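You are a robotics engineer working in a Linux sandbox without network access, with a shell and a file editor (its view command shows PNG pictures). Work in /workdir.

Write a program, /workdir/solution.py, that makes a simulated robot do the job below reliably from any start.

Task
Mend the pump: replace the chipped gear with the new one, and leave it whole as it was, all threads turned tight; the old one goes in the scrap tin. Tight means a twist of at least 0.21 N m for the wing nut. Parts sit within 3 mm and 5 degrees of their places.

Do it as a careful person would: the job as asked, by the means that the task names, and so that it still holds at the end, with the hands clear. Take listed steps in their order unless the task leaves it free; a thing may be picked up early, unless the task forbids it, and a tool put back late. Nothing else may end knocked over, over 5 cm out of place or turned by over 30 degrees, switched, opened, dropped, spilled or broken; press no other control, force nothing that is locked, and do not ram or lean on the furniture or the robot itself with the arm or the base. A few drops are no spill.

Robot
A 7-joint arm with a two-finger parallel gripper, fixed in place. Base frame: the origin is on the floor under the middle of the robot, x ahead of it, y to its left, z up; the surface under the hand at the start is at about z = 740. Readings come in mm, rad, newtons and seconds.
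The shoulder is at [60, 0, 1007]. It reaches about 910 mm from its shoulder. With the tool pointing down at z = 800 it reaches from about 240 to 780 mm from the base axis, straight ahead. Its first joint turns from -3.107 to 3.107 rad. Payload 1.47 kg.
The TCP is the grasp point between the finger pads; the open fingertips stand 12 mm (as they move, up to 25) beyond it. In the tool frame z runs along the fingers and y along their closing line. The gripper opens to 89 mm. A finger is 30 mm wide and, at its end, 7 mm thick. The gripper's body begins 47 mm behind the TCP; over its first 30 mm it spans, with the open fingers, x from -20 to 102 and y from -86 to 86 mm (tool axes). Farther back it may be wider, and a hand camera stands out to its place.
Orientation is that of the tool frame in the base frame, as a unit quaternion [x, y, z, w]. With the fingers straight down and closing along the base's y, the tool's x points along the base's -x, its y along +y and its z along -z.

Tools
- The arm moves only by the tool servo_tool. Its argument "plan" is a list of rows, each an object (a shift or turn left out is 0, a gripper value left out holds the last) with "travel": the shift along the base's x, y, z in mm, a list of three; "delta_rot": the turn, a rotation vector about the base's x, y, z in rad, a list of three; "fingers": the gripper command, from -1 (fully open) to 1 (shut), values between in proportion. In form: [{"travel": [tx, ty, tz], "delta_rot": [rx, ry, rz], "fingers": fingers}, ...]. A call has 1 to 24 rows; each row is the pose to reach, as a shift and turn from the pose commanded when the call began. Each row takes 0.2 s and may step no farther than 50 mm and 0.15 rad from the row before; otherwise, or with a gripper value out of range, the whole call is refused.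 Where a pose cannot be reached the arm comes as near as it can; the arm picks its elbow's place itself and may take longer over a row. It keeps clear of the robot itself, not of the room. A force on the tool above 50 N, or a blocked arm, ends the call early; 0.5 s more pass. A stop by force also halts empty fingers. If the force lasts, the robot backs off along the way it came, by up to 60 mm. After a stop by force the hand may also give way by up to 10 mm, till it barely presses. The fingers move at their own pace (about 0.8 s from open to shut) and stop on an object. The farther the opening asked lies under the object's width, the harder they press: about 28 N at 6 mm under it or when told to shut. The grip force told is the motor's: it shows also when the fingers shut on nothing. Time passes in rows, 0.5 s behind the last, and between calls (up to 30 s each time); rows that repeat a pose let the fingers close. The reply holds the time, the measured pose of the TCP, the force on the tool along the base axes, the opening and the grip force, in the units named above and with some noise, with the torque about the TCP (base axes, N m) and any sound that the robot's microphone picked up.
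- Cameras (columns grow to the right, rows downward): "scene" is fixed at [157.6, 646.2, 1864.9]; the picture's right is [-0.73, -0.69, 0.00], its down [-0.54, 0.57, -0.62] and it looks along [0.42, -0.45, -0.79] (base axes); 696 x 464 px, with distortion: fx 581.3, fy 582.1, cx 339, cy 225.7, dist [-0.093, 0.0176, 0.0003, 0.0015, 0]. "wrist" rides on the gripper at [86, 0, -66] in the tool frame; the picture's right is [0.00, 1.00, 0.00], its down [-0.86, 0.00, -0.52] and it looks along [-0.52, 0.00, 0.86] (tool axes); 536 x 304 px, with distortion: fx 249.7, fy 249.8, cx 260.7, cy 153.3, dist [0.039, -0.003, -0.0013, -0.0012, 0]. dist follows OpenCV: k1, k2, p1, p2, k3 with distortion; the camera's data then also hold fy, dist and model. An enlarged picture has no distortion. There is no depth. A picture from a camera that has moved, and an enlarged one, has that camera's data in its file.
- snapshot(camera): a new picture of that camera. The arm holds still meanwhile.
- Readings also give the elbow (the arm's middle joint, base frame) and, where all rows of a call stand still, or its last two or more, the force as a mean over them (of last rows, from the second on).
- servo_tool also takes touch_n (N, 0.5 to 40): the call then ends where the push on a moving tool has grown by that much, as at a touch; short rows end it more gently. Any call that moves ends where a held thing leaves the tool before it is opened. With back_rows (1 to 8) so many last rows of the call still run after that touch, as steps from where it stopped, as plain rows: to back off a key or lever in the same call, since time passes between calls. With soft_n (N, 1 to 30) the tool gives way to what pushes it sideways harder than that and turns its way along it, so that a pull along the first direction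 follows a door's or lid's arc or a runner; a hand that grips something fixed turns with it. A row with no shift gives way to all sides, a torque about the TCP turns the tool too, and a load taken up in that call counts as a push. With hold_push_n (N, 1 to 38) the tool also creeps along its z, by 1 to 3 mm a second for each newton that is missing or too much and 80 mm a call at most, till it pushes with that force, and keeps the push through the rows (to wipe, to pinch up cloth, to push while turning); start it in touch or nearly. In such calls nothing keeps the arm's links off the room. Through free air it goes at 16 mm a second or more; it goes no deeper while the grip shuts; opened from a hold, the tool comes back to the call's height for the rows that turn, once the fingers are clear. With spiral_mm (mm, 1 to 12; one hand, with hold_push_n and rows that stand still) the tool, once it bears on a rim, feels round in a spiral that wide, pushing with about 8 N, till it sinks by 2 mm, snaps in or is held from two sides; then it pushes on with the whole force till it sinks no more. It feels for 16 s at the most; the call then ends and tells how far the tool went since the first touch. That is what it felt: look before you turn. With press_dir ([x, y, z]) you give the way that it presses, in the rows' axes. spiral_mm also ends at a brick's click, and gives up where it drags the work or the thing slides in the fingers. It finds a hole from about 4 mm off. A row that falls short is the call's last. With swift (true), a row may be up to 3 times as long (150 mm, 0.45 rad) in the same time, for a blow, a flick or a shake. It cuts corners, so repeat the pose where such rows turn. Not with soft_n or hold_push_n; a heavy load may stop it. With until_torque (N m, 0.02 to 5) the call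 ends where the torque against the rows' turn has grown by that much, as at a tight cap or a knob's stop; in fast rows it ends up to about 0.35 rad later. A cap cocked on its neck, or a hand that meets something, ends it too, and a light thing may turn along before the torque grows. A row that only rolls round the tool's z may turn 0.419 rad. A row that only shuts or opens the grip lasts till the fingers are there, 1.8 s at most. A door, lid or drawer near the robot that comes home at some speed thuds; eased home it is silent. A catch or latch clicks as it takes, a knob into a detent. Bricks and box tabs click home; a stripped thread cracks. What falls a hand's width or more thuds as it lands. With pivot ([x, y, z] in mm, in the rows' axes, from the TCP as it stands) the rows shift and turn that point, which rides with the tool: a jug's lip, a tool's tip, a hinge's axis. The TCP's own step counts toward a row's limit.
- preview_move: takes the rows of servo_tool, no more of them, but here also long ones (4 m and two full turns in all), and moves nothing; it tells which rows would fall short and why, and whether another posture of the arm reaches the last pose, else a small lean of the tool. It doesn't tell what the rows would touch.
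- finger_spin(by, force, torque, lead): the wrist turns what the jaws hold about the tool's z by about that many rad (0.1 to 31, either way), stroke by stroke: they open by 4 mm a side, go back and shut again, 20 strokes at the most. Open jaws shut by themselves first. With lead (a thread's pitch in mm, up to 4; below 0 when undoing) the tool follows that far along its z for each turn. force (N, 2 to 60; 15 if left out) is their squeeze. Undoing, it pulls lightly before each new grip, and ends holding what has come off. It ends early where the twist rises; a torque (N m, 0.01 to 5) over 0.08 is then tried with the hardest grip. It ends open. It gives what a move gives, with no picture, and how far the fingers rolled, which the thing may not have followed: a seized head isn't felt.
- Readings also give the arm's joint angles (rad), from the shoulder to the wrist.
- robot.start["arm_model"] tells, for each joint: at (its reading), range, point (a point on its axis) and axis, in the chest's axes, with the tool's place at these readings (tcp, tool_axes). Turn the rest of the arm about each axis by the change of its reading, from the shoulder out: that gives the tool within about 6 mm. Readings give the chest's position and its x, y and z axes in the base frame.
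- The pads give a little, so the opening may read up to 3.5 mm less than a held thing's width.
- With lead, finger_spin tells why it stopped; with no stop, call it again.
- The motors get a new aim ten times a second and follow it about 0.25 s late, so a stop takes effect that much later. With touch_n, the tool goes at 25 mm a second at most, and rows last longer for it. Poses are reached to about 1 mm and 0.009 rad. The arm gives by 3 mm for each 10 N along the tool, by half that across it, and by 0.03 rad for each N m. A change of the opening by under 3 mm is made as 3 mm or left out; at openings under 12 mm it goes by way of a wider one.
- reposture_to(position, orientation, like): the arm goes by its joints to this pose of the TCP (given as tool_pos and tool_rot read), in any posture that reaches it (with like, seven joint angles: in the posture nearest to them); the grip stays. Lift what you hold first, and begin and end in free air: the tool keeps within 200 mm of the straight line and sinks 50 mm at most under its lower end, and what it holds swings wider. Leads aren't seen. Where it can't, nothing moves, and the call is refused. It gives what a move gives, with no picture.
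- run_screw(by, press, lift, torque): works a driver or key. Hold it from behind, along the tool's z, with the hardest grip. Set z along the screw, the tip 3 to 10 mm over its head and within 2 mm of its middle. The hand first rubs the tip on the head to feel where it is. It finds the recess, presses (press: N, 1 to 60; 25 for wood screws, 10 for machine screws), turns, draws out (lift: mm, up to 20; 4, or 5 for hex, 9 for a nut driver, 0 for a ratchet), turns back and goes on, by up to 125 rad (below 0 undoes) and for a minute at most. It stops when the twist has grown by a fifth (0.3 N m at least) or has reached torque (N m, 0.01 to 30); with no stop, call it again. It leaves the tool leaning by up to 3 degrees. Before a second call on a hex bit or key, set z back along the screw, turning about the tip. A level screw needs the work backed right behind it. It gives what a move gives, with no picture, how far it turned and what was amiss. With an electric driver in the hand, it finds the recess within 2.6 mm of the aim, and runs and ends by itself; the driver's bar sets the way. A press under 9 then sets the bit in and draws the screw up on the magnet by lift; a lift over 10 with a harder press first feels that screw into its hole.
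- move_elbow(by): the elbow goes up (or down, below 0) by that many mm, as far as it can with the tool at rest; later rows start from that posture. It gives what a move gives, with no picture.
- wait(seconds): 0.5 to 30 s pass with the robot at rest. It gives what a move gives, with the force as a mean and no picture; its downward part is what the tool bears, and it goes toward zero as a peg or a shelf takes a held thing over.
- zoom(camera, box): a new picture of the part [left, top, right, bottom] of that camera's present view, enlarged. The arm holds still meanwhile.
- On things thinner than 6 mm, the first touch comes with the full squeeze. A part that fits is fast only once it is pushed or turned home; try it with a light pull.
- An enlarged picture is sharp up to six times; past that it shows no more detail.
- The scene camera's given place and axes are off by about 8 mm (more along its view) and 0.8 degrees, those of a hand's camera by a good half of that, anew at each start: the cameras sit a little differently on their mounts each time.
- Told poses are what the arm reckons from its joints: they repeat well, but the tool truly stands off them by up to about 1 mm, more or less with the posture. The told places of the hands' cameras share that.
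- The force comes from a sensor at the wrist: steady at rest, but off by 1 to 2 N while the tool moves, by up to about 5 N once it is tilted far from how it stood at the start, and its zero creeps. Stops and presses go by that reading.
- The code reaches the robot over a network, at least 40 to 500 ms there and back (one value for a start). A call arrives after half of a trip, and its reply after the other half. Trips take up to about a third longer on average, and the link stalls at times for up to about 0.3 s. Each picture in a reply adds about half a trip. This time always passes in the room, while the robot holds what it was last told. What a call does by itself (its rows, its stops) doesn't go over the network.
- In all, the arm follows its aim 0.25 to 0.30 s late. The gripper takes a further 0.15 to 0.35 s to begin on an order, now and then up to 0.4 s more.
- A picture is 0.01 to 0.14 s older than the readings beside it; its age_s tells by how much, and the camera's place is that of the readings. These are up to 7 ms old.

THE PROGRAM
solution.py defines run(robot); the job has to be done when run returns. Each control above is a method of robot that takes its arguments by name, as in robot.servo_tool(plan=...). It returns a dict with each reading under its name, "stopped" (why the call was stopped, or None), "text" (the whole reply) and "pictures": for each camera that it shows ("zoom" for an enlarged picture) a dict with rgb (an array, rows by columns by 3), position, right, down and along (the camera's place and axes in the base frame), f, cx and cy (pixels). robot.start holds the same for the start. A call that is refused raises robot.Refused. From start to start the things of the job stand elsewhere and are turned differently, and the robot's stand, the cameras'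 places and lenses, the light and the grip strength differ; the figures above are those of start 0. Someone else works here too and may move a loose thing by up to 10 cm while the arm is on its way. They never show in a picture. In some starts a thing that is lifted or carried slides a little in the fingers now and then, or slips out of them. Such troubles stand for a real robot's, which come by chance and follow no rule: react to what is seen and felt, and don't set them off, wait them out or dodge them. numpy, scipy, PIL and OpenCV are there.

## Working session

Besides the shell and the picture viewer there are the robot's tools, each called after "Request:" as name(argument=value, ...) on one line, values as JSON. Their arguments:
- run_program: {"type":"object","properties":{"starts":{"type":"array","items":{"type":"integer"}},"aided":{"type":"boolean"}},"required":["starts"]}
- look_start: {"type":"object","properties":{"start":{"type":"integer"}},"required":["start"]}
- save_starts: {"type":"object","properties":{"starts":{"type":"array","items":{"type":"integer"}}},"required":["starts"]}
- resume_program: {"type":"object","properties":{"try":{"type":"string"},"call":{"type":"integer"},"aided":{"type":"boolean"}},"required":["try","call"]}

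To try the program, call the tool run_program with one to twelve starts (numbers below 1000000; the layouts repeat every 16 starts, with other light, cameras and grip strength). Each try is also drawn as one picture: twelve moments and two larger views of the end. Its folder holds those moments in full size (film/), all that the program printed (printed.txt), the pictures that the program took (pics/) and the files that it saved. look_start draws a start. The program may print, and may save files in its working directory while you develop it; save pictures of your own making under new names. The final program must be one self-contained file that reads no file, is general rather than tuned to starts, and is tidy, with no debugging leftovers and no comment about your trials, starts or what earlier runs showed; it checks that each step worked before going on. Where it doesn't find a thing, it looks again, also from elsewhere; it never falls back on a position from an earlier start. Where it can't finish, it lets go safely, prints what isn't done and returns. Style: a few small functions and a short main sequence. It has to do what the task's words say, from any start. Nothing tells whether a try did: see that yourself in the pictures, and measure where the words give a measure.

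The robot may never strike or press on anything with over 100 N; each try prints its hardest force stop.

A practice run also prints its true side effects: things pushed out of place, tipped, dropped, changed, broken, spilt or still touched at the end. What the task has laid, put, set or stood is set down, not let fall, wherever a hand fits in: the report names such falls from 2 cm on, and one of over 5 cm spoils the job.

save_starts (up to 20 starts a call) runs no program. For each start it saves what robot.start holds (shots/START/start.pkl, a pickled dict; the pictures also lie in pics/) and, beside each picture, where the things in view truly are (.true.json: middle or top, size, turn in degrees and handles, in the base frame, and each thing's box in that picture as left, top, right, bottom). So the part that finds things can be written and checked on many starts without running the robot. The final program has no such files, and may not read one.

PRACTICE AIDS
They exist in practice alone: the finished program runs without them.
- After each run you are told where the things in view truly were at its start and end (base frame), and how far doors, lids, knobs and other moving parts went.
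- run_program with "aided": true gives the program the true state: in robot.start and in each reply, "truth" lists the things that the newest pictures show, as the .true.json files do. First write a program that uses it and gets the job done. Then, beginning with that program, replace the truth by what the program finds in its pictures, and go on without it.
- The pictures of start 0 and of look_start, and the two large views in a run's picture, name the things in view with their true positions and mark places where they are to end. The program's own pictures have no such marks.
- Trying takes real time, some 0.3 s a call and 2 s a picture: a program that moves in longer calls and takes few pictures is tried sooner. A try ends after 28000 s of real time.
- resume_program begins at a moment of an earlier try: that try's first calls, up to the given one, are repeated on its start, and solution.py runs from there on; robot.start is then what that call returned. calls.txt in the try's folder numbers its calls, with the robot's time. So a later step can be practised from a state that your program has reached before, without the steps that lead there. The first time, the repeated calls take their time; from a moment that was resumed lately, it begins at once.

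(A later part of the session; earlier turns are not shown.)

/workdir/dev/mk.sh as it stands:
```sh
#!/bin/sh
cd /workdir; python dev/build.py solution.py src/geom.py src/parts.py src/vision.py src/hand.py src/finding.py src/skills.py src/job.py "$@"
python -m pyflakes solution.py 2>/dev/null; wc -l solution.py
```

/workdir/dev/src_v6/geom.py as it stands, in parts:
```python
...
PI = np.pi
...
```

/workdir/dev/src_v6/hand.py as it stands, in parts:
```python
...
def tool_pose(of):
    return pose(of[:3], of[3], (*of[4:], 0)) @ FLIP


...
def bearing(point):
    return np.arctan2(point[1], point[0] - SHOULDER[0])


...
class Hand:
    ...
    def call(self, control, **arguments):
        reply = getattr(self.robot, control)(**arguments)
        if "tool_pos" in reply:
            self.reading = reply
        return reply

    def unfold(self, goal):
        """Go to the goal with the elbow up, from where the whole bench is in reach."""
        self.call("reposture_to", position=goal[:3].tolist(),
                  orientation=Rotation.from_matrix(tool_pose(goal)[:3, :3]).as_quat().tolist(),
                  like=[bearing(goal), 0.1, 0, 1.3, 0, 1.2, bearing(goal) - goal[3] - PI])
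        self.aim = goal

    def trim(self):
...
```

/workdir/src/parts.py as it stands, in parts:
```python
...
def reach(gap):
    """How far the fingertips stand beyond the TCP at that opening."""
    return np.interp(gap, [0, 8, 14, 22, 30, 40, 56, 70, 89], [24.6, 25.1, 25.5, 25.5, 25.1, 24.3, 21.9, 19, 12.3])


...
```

View /workdir/runs/033_start148/film.png

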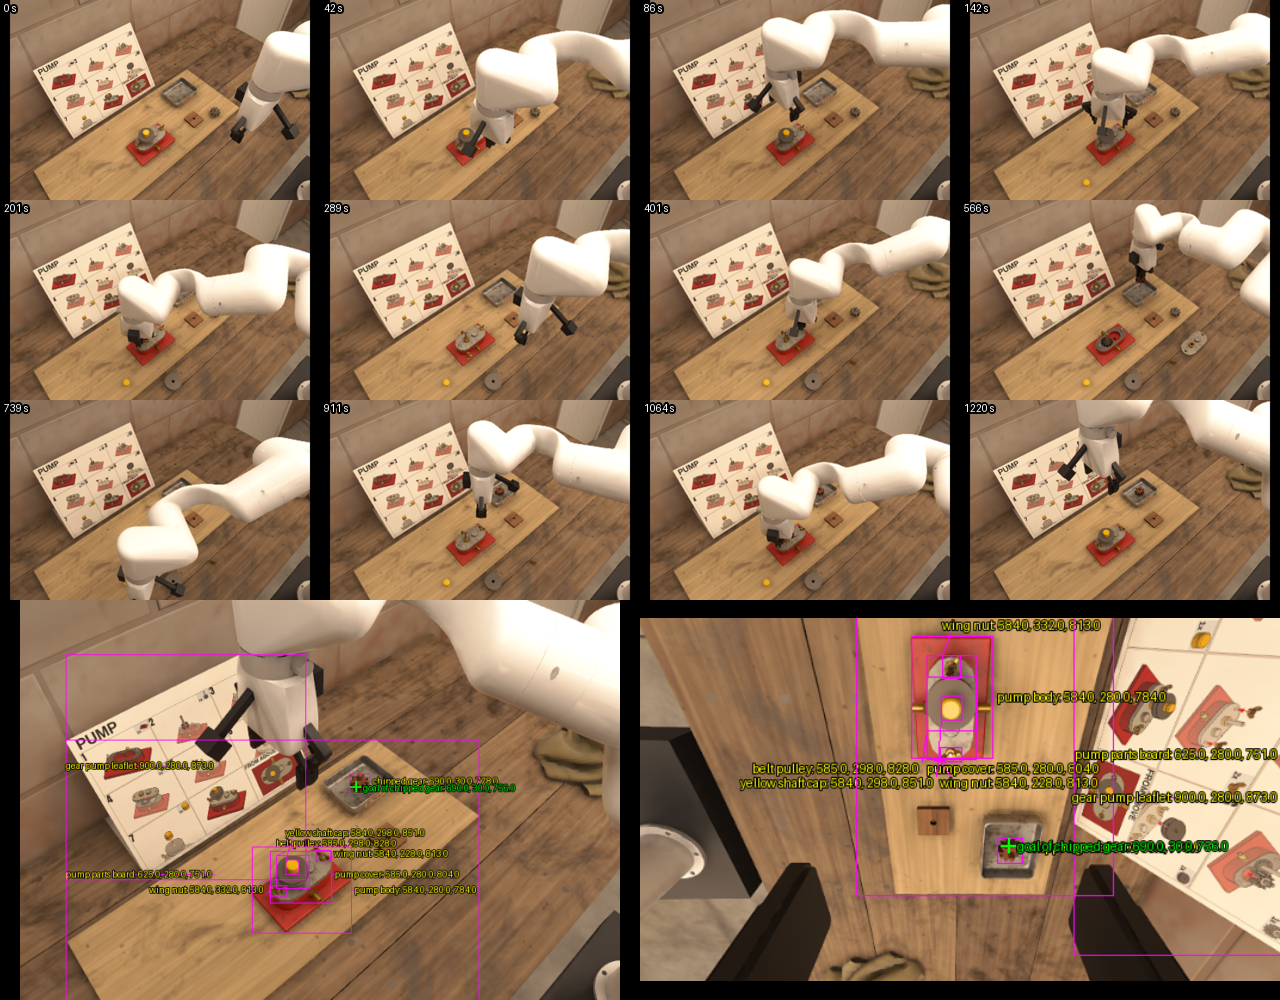

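```bash
cd /workdir; export PYTHONDONTWRITEBYTECODE=1; cp -r src dev/src_v7; python - <<'E'
p='src/hand.py'; s=open(p).read()
old='''        """Go to the goal with the elbow up, from where the whole bench is in reach."""
        self.call("reposture_to", position=goal[:3].tolist(),
                  orientation=Rotation.from_matrix(tool_pose(goal)[:3, :3]).as_quat().tolist(),
                  like=[bearing(goal), 0.1, 0, 1.3, 0, 1.2, bearing(goal) - goal[3] - PI])
        self.aim = goal
'''
new='''        """Go to the goal with the elbow up, from where the whole bench is in reach, or else stay."""
        with suppress(self.robot.Refused):
            self.call("reposture_to", position=goal[:3].tolist(),
                      orientation=Rotation.from_matrix(tool_pose(goal)[:3, :3]).as_quat().tolist(),
                      like=[bearing(goal), 0.1, 0, 1.3, 0, 1.2, bearing(goal) - goal[3] - PI])
            self.aim = goal
'''
assert old in s; open(p,'w').write(s.replace(old,new))
E
dev/mk.sh dev/dbg.py; df -h /workdir | tail -1; du -sh runs
```

```text
1480 solution.py
/dev/vda        252G   21G   61G  26% /
20G	runs
```

Request:
run_program(starts=[156,157,158,159,160,161,162,163,164,165,166,167])

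```text
start 156: the program ran to its end; ended at 976 s after 469 calls; force stops 0; side effects: none; picture: runs/034_start156/film.png
truly, at the start (base frame, mm): new gear middle [590.0, 76.0, 774.0], turned -158.0 degrees; pump cover middle [635.0, 330.0, 804.0], turned -90.0 degrees; belt pulley middle [635.0, 348.0, 828.0], turned -90.0 degrees; wing nut middle [635.0, 382.0, 813.0], turned -90.0 degrees; wing nut middle [635.0, 278.0, 813.0], turned -90.0 degrees; yellow shaft cap middle [635.0, 348.0, 851.0], turned -90.0 degrees; tin top [740.0, 80.0, 756.0], turned -90.0 degrees; khaki work shorts middle [429.0, -394.0, 775.0], its own corners (two of the hem, then the upper outer ends) [[415.0, -442.0, 741.0], [536.0, -434.0, 741.0], [546.0, -326.0, 744.0], [397.0, -302.0, 743.0]], the middle of its top edge [501.0, -372.0, 741.0], 17% lying open; scrap tin middle [740.0, 80.0, 767.0], turned -90.0 degrees
truly, at the end (base frame, mm): pump cover middle [635.0, 331.0, 804.0], turned -90.0 degrees; belt pulley middle [635.0, 349.0, 828.0], turned -89.0 degrees; wing nut middle [635.0, 383.0, 813.0], turned -141.0 degrees; wing nut middle [635.0, 279.0, 813.0], turned 50.0 degrees; yellow shaft cap middle [635.0, 349.0, 851.0], turned -89.0 degrees; chipped gear middle [741.0, 81.0, 778.0], turned -72.0 degrees; tin top [740.0, 81.0, 756.0], turned -90.0 degrees; pump body middle [635.0, 331.0, 784.0], turned -90.0 degrees; pump parts board middle [675.0, 331.0, 751.0], turned -90.0 degrees
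The pump is mended.

start 157: the program ran to its end; ended at 1174 s after 503 calls; force stops 0; side effects: none; picture: runs/034_start157/film.png
truly, at the start (base frame, mm): new gear middle [658.0, -43.0, 774.0], turned -100.0 degrees; pump cover middle [735.0, 130.0, 804.0], turned -90.0 degrees; belt pulley middle [735.0, 148.0, 828.0], turned -90.0 degrees; wing nut middle [735.0, 182.0, 813.0], turned -90.0 degrees; wing nut middle [735.0, 78.0, 813.0], turned -90.0 degrees; yellow shaft cap middle [735.0, 148.0, 851.0], turned -90.0 degrees; tin top [840.0, -120.0, 756.0], turned -90.0 degrees; pump body middle [735.0, 130.0, 784.0], turned -90.0 degrees; pump parts board middle [775.0, 130.0, 751.0], turned -90.0 degrees
truly, at the end (base frame, mm): pump cover middle [734.0, 130.0, 804.0], turned -90.0 degrees; belt pulley middle [734.0, 148.0, 828.0], turned -89.0 degrees; wing nut middle [734.0, 182.0, 813.0], turned -127.0 degrees; wing nut middle [735.0, 78.0, 813.0], turned 53.0 degrees; yellow shaft cap middle [734.0, 148.0, 851.0], turned -89.0 degrees; chipped gear middle [838.0, -116.0, 777.0], turned -14.0 degrees; tin top [840.0, -120.0, 756.0], turned -90.0 degrees; pump body middle [734.0, 130.0, 784.0], turned -90.0 degrees; pump parts board middle [775.0, 130.0, 751.0], turned -90.0 degrees
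Setback: the cover slipped out of the fingers.
Setback: the pulley has moved.
The pump is mended.

start 158: the program ran to its end; ended at 1196 s after 493 calls; force stops 0; side effects: none; picture: runs/034_start158/film.png
truly, at the start (base frame, mm): new gear middle [452.0, -38.0, 761.0], turned 100.0 degrees; pump cover middle [585.0, 130.0, 804.0], turned -90.0 degrees; belt pulley middle [585.0, 148.0, 828.0], turned -90.0 degrees; wing nut middle [585.0, 182.0, 813.0], turned -90.0 degrees; wing nut middle [585.0, 78.0, 813.0], turned -90.0 degrees; yellow shaft cap middle [585.0, 148.0, 851.0], turned -90.0 degrees; tin top [690.0, -120.0, 756.0], turned -90.0 degrees; khaki work shorts middle [379.0, -594.0, 775.0], its own corners (two of the hem, then the upper outer ends) [[365.0, -642.0, 741.0], [486.0, -634.0, 741.0], [496.0, -526.0, 744.0], [347.0, -502.0, 743.0]], the middle of its top edge [451.0, -572.0, 741.0], 17% lying open
truly, at the end (base frame, mm): pump cover middle [585.0, 130.0, 804.0], turned -91.0 degrees; belt pulley middle [585.0, 148.0, 828.0], turned -90.0 degrees; wing nut middle [585.0, 182.0, 813.0], turned -124.0 degrees; wing nut middle [584.0, 78.0, 813.0], turned 49.0 degrees; yellow shaft cap middle [585.0, 148.0, 851.0], turned -89.0 degrees; chipped gear middle [690.0, -119.0, 778.0], turned -72.0 degrees; tin top [690.0, -120.0, 756.0], turned -90.0 degrees; pump body middle [584.0, 130.0, 784.0], turned -91.0 degrees; pump parts board middle [625.0, 130.0, 751.0], turned -90.0 degrees; gear pump leaflet middle [895.0, 130.0, 873.0], turned -90.0 degrees
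Setback: the cover has moved.
The pump is mended.

start 159: the program ran to its end; ended at 1108 s after 481 calls; force stops 0; side effects: none; picture: runs/034_start159/film.png
truly, at the start (base frame, mm): new gear middle [531.0, 35.0, 773.0], turned -4.0 degrees; pump cover middle [585.0, 280.0, 804.0], turned -90.0 degrees; belt pulley middle [585.0, 298.0, 828.0], turned -90.0 degrees; wing nut middle [585.0, 332.0, 813.0], turned -90.0 degrees; wing nut middle [585.0, 228.0, 813.0], turned -90.0 degrees; yellow shaft cap middle [585.0, 298.0, 851.0], turned -90.0 degrees; tin top [690.0, 30.0, 756.0], turned -90.0 degrees; pump body middle [585.0, 280.0, 784.0], turned -90.0 degrees
truly, at the end (base frame, mm): pump cover middle [585.0, 281.0, 804.0], turned -90.0 degrees; belt pulley middle [585.0, 299.0, 828.0], turned -88.0 degrees; wing nut middle [585.0, 333.0, 813.0], turned -119.0 degrees; wing nut middle [585.0, 229.0, 813.0], turned 58.0 degrees; yellow shaft cap middle [585.0, 299.0, 851.0], turned -87.0 degrees; chipped gear middle [690.0, 31.0, 778.0], turned -72.0 degrees; tin top [690.0, 31.0, 756.0], turned -90.0 degrees; pump body middle [585.0, 281.0, 784.0], turned -90.0 degrees; pump parts board middle [625.0, 281.0, 751.0], turned -90.0 degrees; gear pump leaflet middle [895.0, 280.0, 873.0], turned -90.0 degrees
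The pump is mended.

start 160: the program ran to its end; ended at 1018 s after 467 calls; force stops 0; side effects: none; picture: runs/034_start160/film.png
truly, at the start (base frame, mm): new gear middle [545.0, -81.0, 774.0], turned -129.0 degrees; pump cover middle [585.0, 180.0, 804.0], turned -90.0 degrees; belt pulley middle [585.0, 198.0, 828.0], turned -90.0 degrees; wing nut middle [585.0, 232.0, 813.0], turned -90.0 degrees; wing nut middle [585.0, 128.0, 813.0], turned -90.0 degrees; yellow shaft cap middle [585.0, 198.0, 851.0], turned -90.0 degrees; tin top [690.0, -70.0, 756.0], turned -90.0 degrees; khaki work shorts middle [379.0, -544.0, 775.0], its own corners (two of the hem, then the upper outer ends) [[365.0, -592.0, 741.0], [486.0, -584.0, 741.0], [496.0, -476.0, 744.0], [347.0, -452.0, 743.0]], the middle of its top edge [451.0, -522.0, 741.0], 17% lying open; scrap tin middle [690.0, -70.0, 767.0], turned -90.0 degrees
truly, at the end (base frame, mm): pump cover middle [585.0, 181.0, 804.0], turned -90.0 degrees; belt pulley middle [585.0, 199.0, 828.0], turned -89.0 degrees; wing nut middle [584.0, 232.0, 813.0], turned -121.0 degrees; wing nut middle [585.0, 128.0, 813.0], turned 60.0 degrees; yellow shaft cap middle [585.0, 199.0, 851.0], turned -90.0 degrees; chipped gear middle [690.0, -69.0, 778.0], turned -72.0 degrees; tin top [690.0, -70.0, 756.0], turned -90.0 degrees; pump body middle [585.0, 180.0, 784.0], turned -90.0 degrees; pump parts board middle [625.0, 180.0, 751.0], turned -90.0 degrees; gear pump leaflet middle [893.0, 167.0, 873.0], turned -90.0 degrees
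The pump is mended.

start 161: the program ran to its end; ended at 1029 s after 492 calls; force stops 0; side effects: none; picture: runs/034_start161/film.png
truly, at the start (base frame, mm): new gear middle [553.0, 68.0, 773.0], turned 121.0 degrees; pump cover middle [635.0, 230.0, 804.0], turned -90.0 degrees; belt pulley middle [635.0, 248.0, 828.0], turned -90.0 degrees; wing nut middle [635.0, 282.0, 813.0], turned -90.0 degrees; wing nut middle [635.0, 178.0, 813.0], turned -90.0 degrees; yellow shaft cap middle [635.0, 248.0, 851.0], turned -90.0 degrees; tin top [740.0, -20.0, 756.0], turned -90.0 degrees; khaki work shorts middle [429.0, -494.0, 775.0], its own corners (two of the hem, then the upper outer ends) [[415.0, -542.0, 741.0], [536.0, -534.0, 741.0], [546.0, -426.0, 744.0], [397.0, -402.0, 743.0]], the middle of its top edge [501.0, -472.0, 741.0], 17% lying open; scrap tin middle [740.0, -20.0, 767.0], turned -90.0 degrees
truly, at the end (base frame, mm): pump cover middle [635.0, 231.0, 804.0], turned -91.0 degrees; belt pulley middle [635.0, 248.0, 828.0], turned -89.0 degrees; wing nut middle [635.0, 282.0, 813.0], turned -162.0 degrees; wing nut middle [634.0, 178.0, 813.0], turned 50.0 degrees; yellow shaft cap middle [635.0, 248.0, 851.0], turned -88.0 degrees; chipped gear middle [740.0, -20.0, 778.0], turned -73.0 degrees; tin top [740.0, -20.0, 756.0], turned -90.0 degrees; pump body middle [635.0, 230.0, 784.0], turned -90.0 degrees; pump parts board middle [675.0, 230.0, 751.0], turned -90.0 degrees; gear pump leaflet middle [948.0, 263.0, 873.0], turned -89.0 degrees
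Setback: the wing nut has moved.
The pump is mended.

start 162: the program ran to its end; ended at 1043 s after 470 calls; force stops 0; side effects: none; picture: runs/034_start162/film.png
truly, at the start (base frame, mm): new gear middle [559.0, 151.0, 774.0], turned 44.0 degrees; pump cover middle [585.0, 280.0, 804.0], turned -90.0 degrees; belt pulley middle [585.0, 298.0, 828.0], turned -90.0 degrees; wing nut middle [585.0, 332.0, 813.0], turned -90.0 degrees; wing nut middle [585.0, 228.0, 813.0], turned -90.0 degrees; yellow shaft cap middle [585.0, 298.0, 851.0], turned -90.0 degrees; tin top [645.0, 37.0, 756.0], turned 86.0 degrees; scrap tin middle [645.0, 37.0, 767.0], turned 86.0 degrees; pump body middle [585.0, 280.0, 784.0], turned -90.0 degrees; pump parts board middle [625.0, 280.0, 751.0], turned -90.0 degrees
truly, at the end (base frame, mm): pump cover middle [585.0, 281.0, 804.0], turned -90.0 degrees; belt pulley middle [585.0, 298.0, 828.0], turned -94.0 degrees; wing nut middle [584.0, 332.0, 813.0], turned -127.0 degrees; wing nut middle [584.0, 228.0, 813.0], turned 47.0 degrees; yellow shaft cap middle [584.0, 298.0, 851.0], turned -91.0 degrees; chipped gear middle [645.0, 38.0, 778.0], turned -72.0 degrees; tin top [645.0, 37.0, 756.0], turned 86.0 degrees; pump body middle [584.0, 280.0, 784.0], turned -90.0 degrees; pump parts board middle [625.0, 280.0, 751.0], turned -90.0 degrees; gear pump leaflet middle [895.0, 276.0, 873.0], turned -90.0 degrees; scrap tin middle [645.0, 37.0, 767.0], turned 86.0 degrees
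The pump is mended.

start 163: the program ran to its end; ended at 1048 s after 481 calls; force stops 0; side effects: none; picture: runs/034_start163/film.png
truly, at the start (base frame, mm): new gear middle [493.0, -83.0, 774.0], turned -66.0 degrees; pump cover middle [585.0, 180.0, 804.0], turned -90.0 degrees; belt pulley middle [585.0, 198.0, 828.0], turned -90.0 degrees; wing nut middle [585.0, 232.0, 813.0], turned -90.0 degrees; wing nut middle [585.0, 128.0, 813.0], turned -90.0 degrees; yellow shaft cap middle [585.0, 198.0, 851.0], turned -90.0 degrees; tin top [690.0, -70.0, 756.0], turned -90.0 degrees; scrap tin middle [690.0, -70.0, 767.0], turned -90.0 degrees; pump body middle [585.0, 180.0, 784.0], turned -90.0 degrees; pump parts board middle [625.0, 180.0, 751.0], turned -90.0 degrees
truly, at the end (base frame, mm): pump cover middle [583.0, 181.0, 804.0], turned -92.0 degrees; belt pulley middle [584.0, 199.0, 828.0], turned -90.0 degrees; wing nut middle [584.0, 233.0, 813.0], turned -163.0 degrees; wing nut middle [582.0, 129.0, 813.0], turned 49.0 degrees; yellow shaft cap middle [584.0, 199.0, 851.0], turned -92.0 degrees; chipped gear middle [690.0, -69.0, 778.0], turned -73.0 degrees; tin top [690.0, -69.0, 756.0], turned -90.0 degrees; pump body middle [583.0, 181.0, 784.0], turned -91.0 degrees; pump parts board middle [625.0, 181.0, 751.0], turned -90.0 degrees; gear pump leaflet middle [895.0, 180.0, 873.0], turned -90.0 degrees
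Setback: the fingers missed the wing nut.
The pump is mended.

start 164: the program ran to its end; ended at 1235 s after 609 calls; force stops 0; side effects: none; picture: runs/034_start164/film.png
truly, at the start (base frame, mm): new gear middle [517.0, -2.0, 774.0], turned -36.0 degrees; pump cover middle [585.0, 280.0, 804.0], turned -90.0 degrees; belt pulley middle [585.0, 298.0, 828.0], turned -90.0 degrees; wing nut middle [585.0, 332.0, 813.0], turned -90.0 degrees; wing nut middle [585.0, 228.0, 813.0], turned -90.0 degrees; yellow shaft cap middle [585.0, 298.0, 851.0], turned -90.0 degrees; tin top [690.0, 30.0, 756.0], turned -90.0 degrees; pump body middle [585.0, 280.0, 784.0], turned -90.0 degrees; pump parts board middle [625.0, 280.0, 751.0], turned -90.0 degrees; scrap tin middle [690.0, 30.0, 767.0], turned -90.0 degrees
truly, at the end (base frame, mm): pump cover middle [585.0, 280.0, 804.0], turned -91.0 degrees; belt pulley middle [585.0, 298.0, 828.0], turned -88.0 degrees; wing nut middle [585.0, 332.0, 813.0], turned -124.0 degrees; wing nut middle [584.0, 228.0, 813.0], turned 54.0 degrees; yellow shaft cap middle [585.0, 298.0, 851.0], turned -84.0 degrees; chipped gear middle [691.0, 30.0, 778.0], turned -77.0 degrees; tin top [690.0, 30.0, 756.0], turned -90.0 degrees; pump body middle [585.0, 280.0, 784.0], turned -90.0 degrees; pump parts board middle [625.0, 280.0, 751.0], turned -90.0 degrees; gear pump leaflet middle [900.0, 280.0, 873.0], turned -90.0 degrees
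Setback: the shaft cap slipped out of the fingers.
Setback: the shaft cap has moved.
Setback: the shaft cap slipped out of the fingers.
Setback: the cover slipped out of the fingers.
Setback: the cover slipped out of the fingers.
The pump is mended.

start 165: the program ran to its end; ended at 1024 s after 484 calls; force stops 0; side effects: none; picture: runs/034_start165/film.png
truly, at the start (base frame, mm): new gear middle [535.0, -93.0, 774.0], turned -109.0 degrees; pump cover middle [585.0, 180.0, 804.0], turned -90.0 degrees; belt pulley middle [585.0, 198.0, 828.0], turned -90.0 degrees; wing nut middle [585.0, 232.0, 813.0], turned -90.0 degrees; wing nut middle [585.0, 128.0, 813.0], turned -90.0 degrees; yellow shaft cap middle [585.0, 198.0, 851.0], turned -90.0 degrees; tin top [690.0, -70.0, 756.0], turned -90.0 degrees; pump body middle [585.0, 180.0, 784.0], turned -90.0 degrees
truly, at the end (base frame, mm): pump cover middle [585.0, 179.0, 804.0], turned -90.0 degrees; belt pulley middle [585.0, 197.0, 828.0], turned -91.0 degrees; wing nut middle [585.0, 232.0, 813.0], turned -127.0 degrees; wing nut middle [584.0, 128.0, 813.0], turned 49.0 degrees; yellow shaft cap middle [584.0, 197.0, 851.0], turned -89.0 degrees; chipped gear middle [691.0, -71.0, 778.0], turned -73.0 degrees; tin top [690.0, -70.0, 756.0], turned -90.0 degrees; pump body middle [585.0, 180.0, 784.0], turned -90.0 degrees; pump parts board middle [625.0, 180.0, 751.0], turned -90.0 degrees; gear pump leaflet middle [895.0, 180.0, 873.0], turned -90.0 degrees
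Setback: the cover has moved.
The pump is mended.

start 166: the program ran to its end; ended at 1299 s after 642 calls; force stops 0; side effects: none; picture: runs/034_start166/film.png
truly, at the start (base frame, mm): new gear middle [584.0, -37.0, 774.0], turned 54.0 degrees; pump cover middle [685.0, 230.0, 804.0], turned -90.0 degrees; belt pulley middle [685.0, 248.0, 828.0], turned -90.0 degrees; wing nut middle [685.0, 282.0, 813.0], turned -90.0 degrees; wing nut middle [685.0, 178.0, 813.0], turned -90.0 degrees; yellow shaft cap middle [685.0, 248.0, 851.0], turned -90.0 degrees; tin top [790.0, -20.0, 756.0], turned -90.0 degrees; pump body middle [685.0, 230.0, 784.0], turned -90.0 degrees; pump parts board middle [725.0, 230.0, 751.0], turned -90.0 degrees; scrap tin middle [790.0, -20.0, 767.0], turned -90.0 degrees
truly, at the end (base frame, mm): pump cover middle [685.0, 230.0, 804.0], turned -90.0 degrees; belt pulley middle [685.0, 248.0, 828.0], turned 18.0 degrees; wing nut middle [685.0, 282.0, 813.0], turned -125.0 degrees; wing nut middle [685.0, 178.0, 813.0], turned -1.0 degrees; yellow shaft cap middle [685.0, 247.0, 851.0], turned 10.0 degrees; chipped gear middle [775.0, -18.0, 778.0], turned -72.0 degrees; tin top [790.0, -20.0, 756.0], turned -90.0 degrees; pump body middle [685.0, 230.0, 784.0], turned -90.0 degrees; pump parts board middle [725.0, 230.0, 751.0], turned -90.0 degrees
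Setback: the cover has moved.
Setback: the wing nut slipped out of the fingers.
Setback: the pulley slipped out of the fingers.
Setback: the pulley has moved.
Setback: the pulley has moved.
Setback: the shaft cap doesn't sit right.
The pump is mended.

start 167: the program ran to its end; ended at 1058 s after 480 calls; force stops 0; side effects: none; picture: runs/034_start167/film.png
truly, at the start (base frame, mm): new gear middle [547.0, 6.0, 761.0], turned 9.0 degrees; pump cover middle [685.0, 230.0, 804.0], turned -90.0 degrees; belt pulley middle [685.0, 248.0, 828.0], turned -90.0 degrees; wing nut middle [685.0, 282.0, 813.0], turned -90.0 degrees; wing nut middle [685.0, 178.0, 813.0], turned -90.0 degrees; yellow shaft cap middle [685.0, 248.0, 851.0], turned -90.0 degrees; tin top [790.0, -20.0, 756.0], turned -90.0 degrees
truly, at the end (base frame, mm): pump cover middle [685.0, 231.0, 804.0], turned -90.0 degrees; belt pulley middle [685.0, 249.0, 828.0], turned -87.0 degrees; wing nut middle [685.0, 282.0, 813.0], turned -125.0 degrees; wing nut middle [685.0, 178.0, 813.0], turned 47.0 degrees; yellow shaft cap middle [685.0, 249.0, 851.0], turned -88.0 degrees; chipped gear middle [775.0, -18.0, 778.0], turned -72.0 degrees; tin top [790.0, -20.0, 756.0], turned -90.0 degrees; pump body middle [685.0, 230.0, 784.0], turned -90.0 degrees; pump parts board middle [725.0, 230.0, 751.0], turned -90.0 degrees
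The pump is mended.
```

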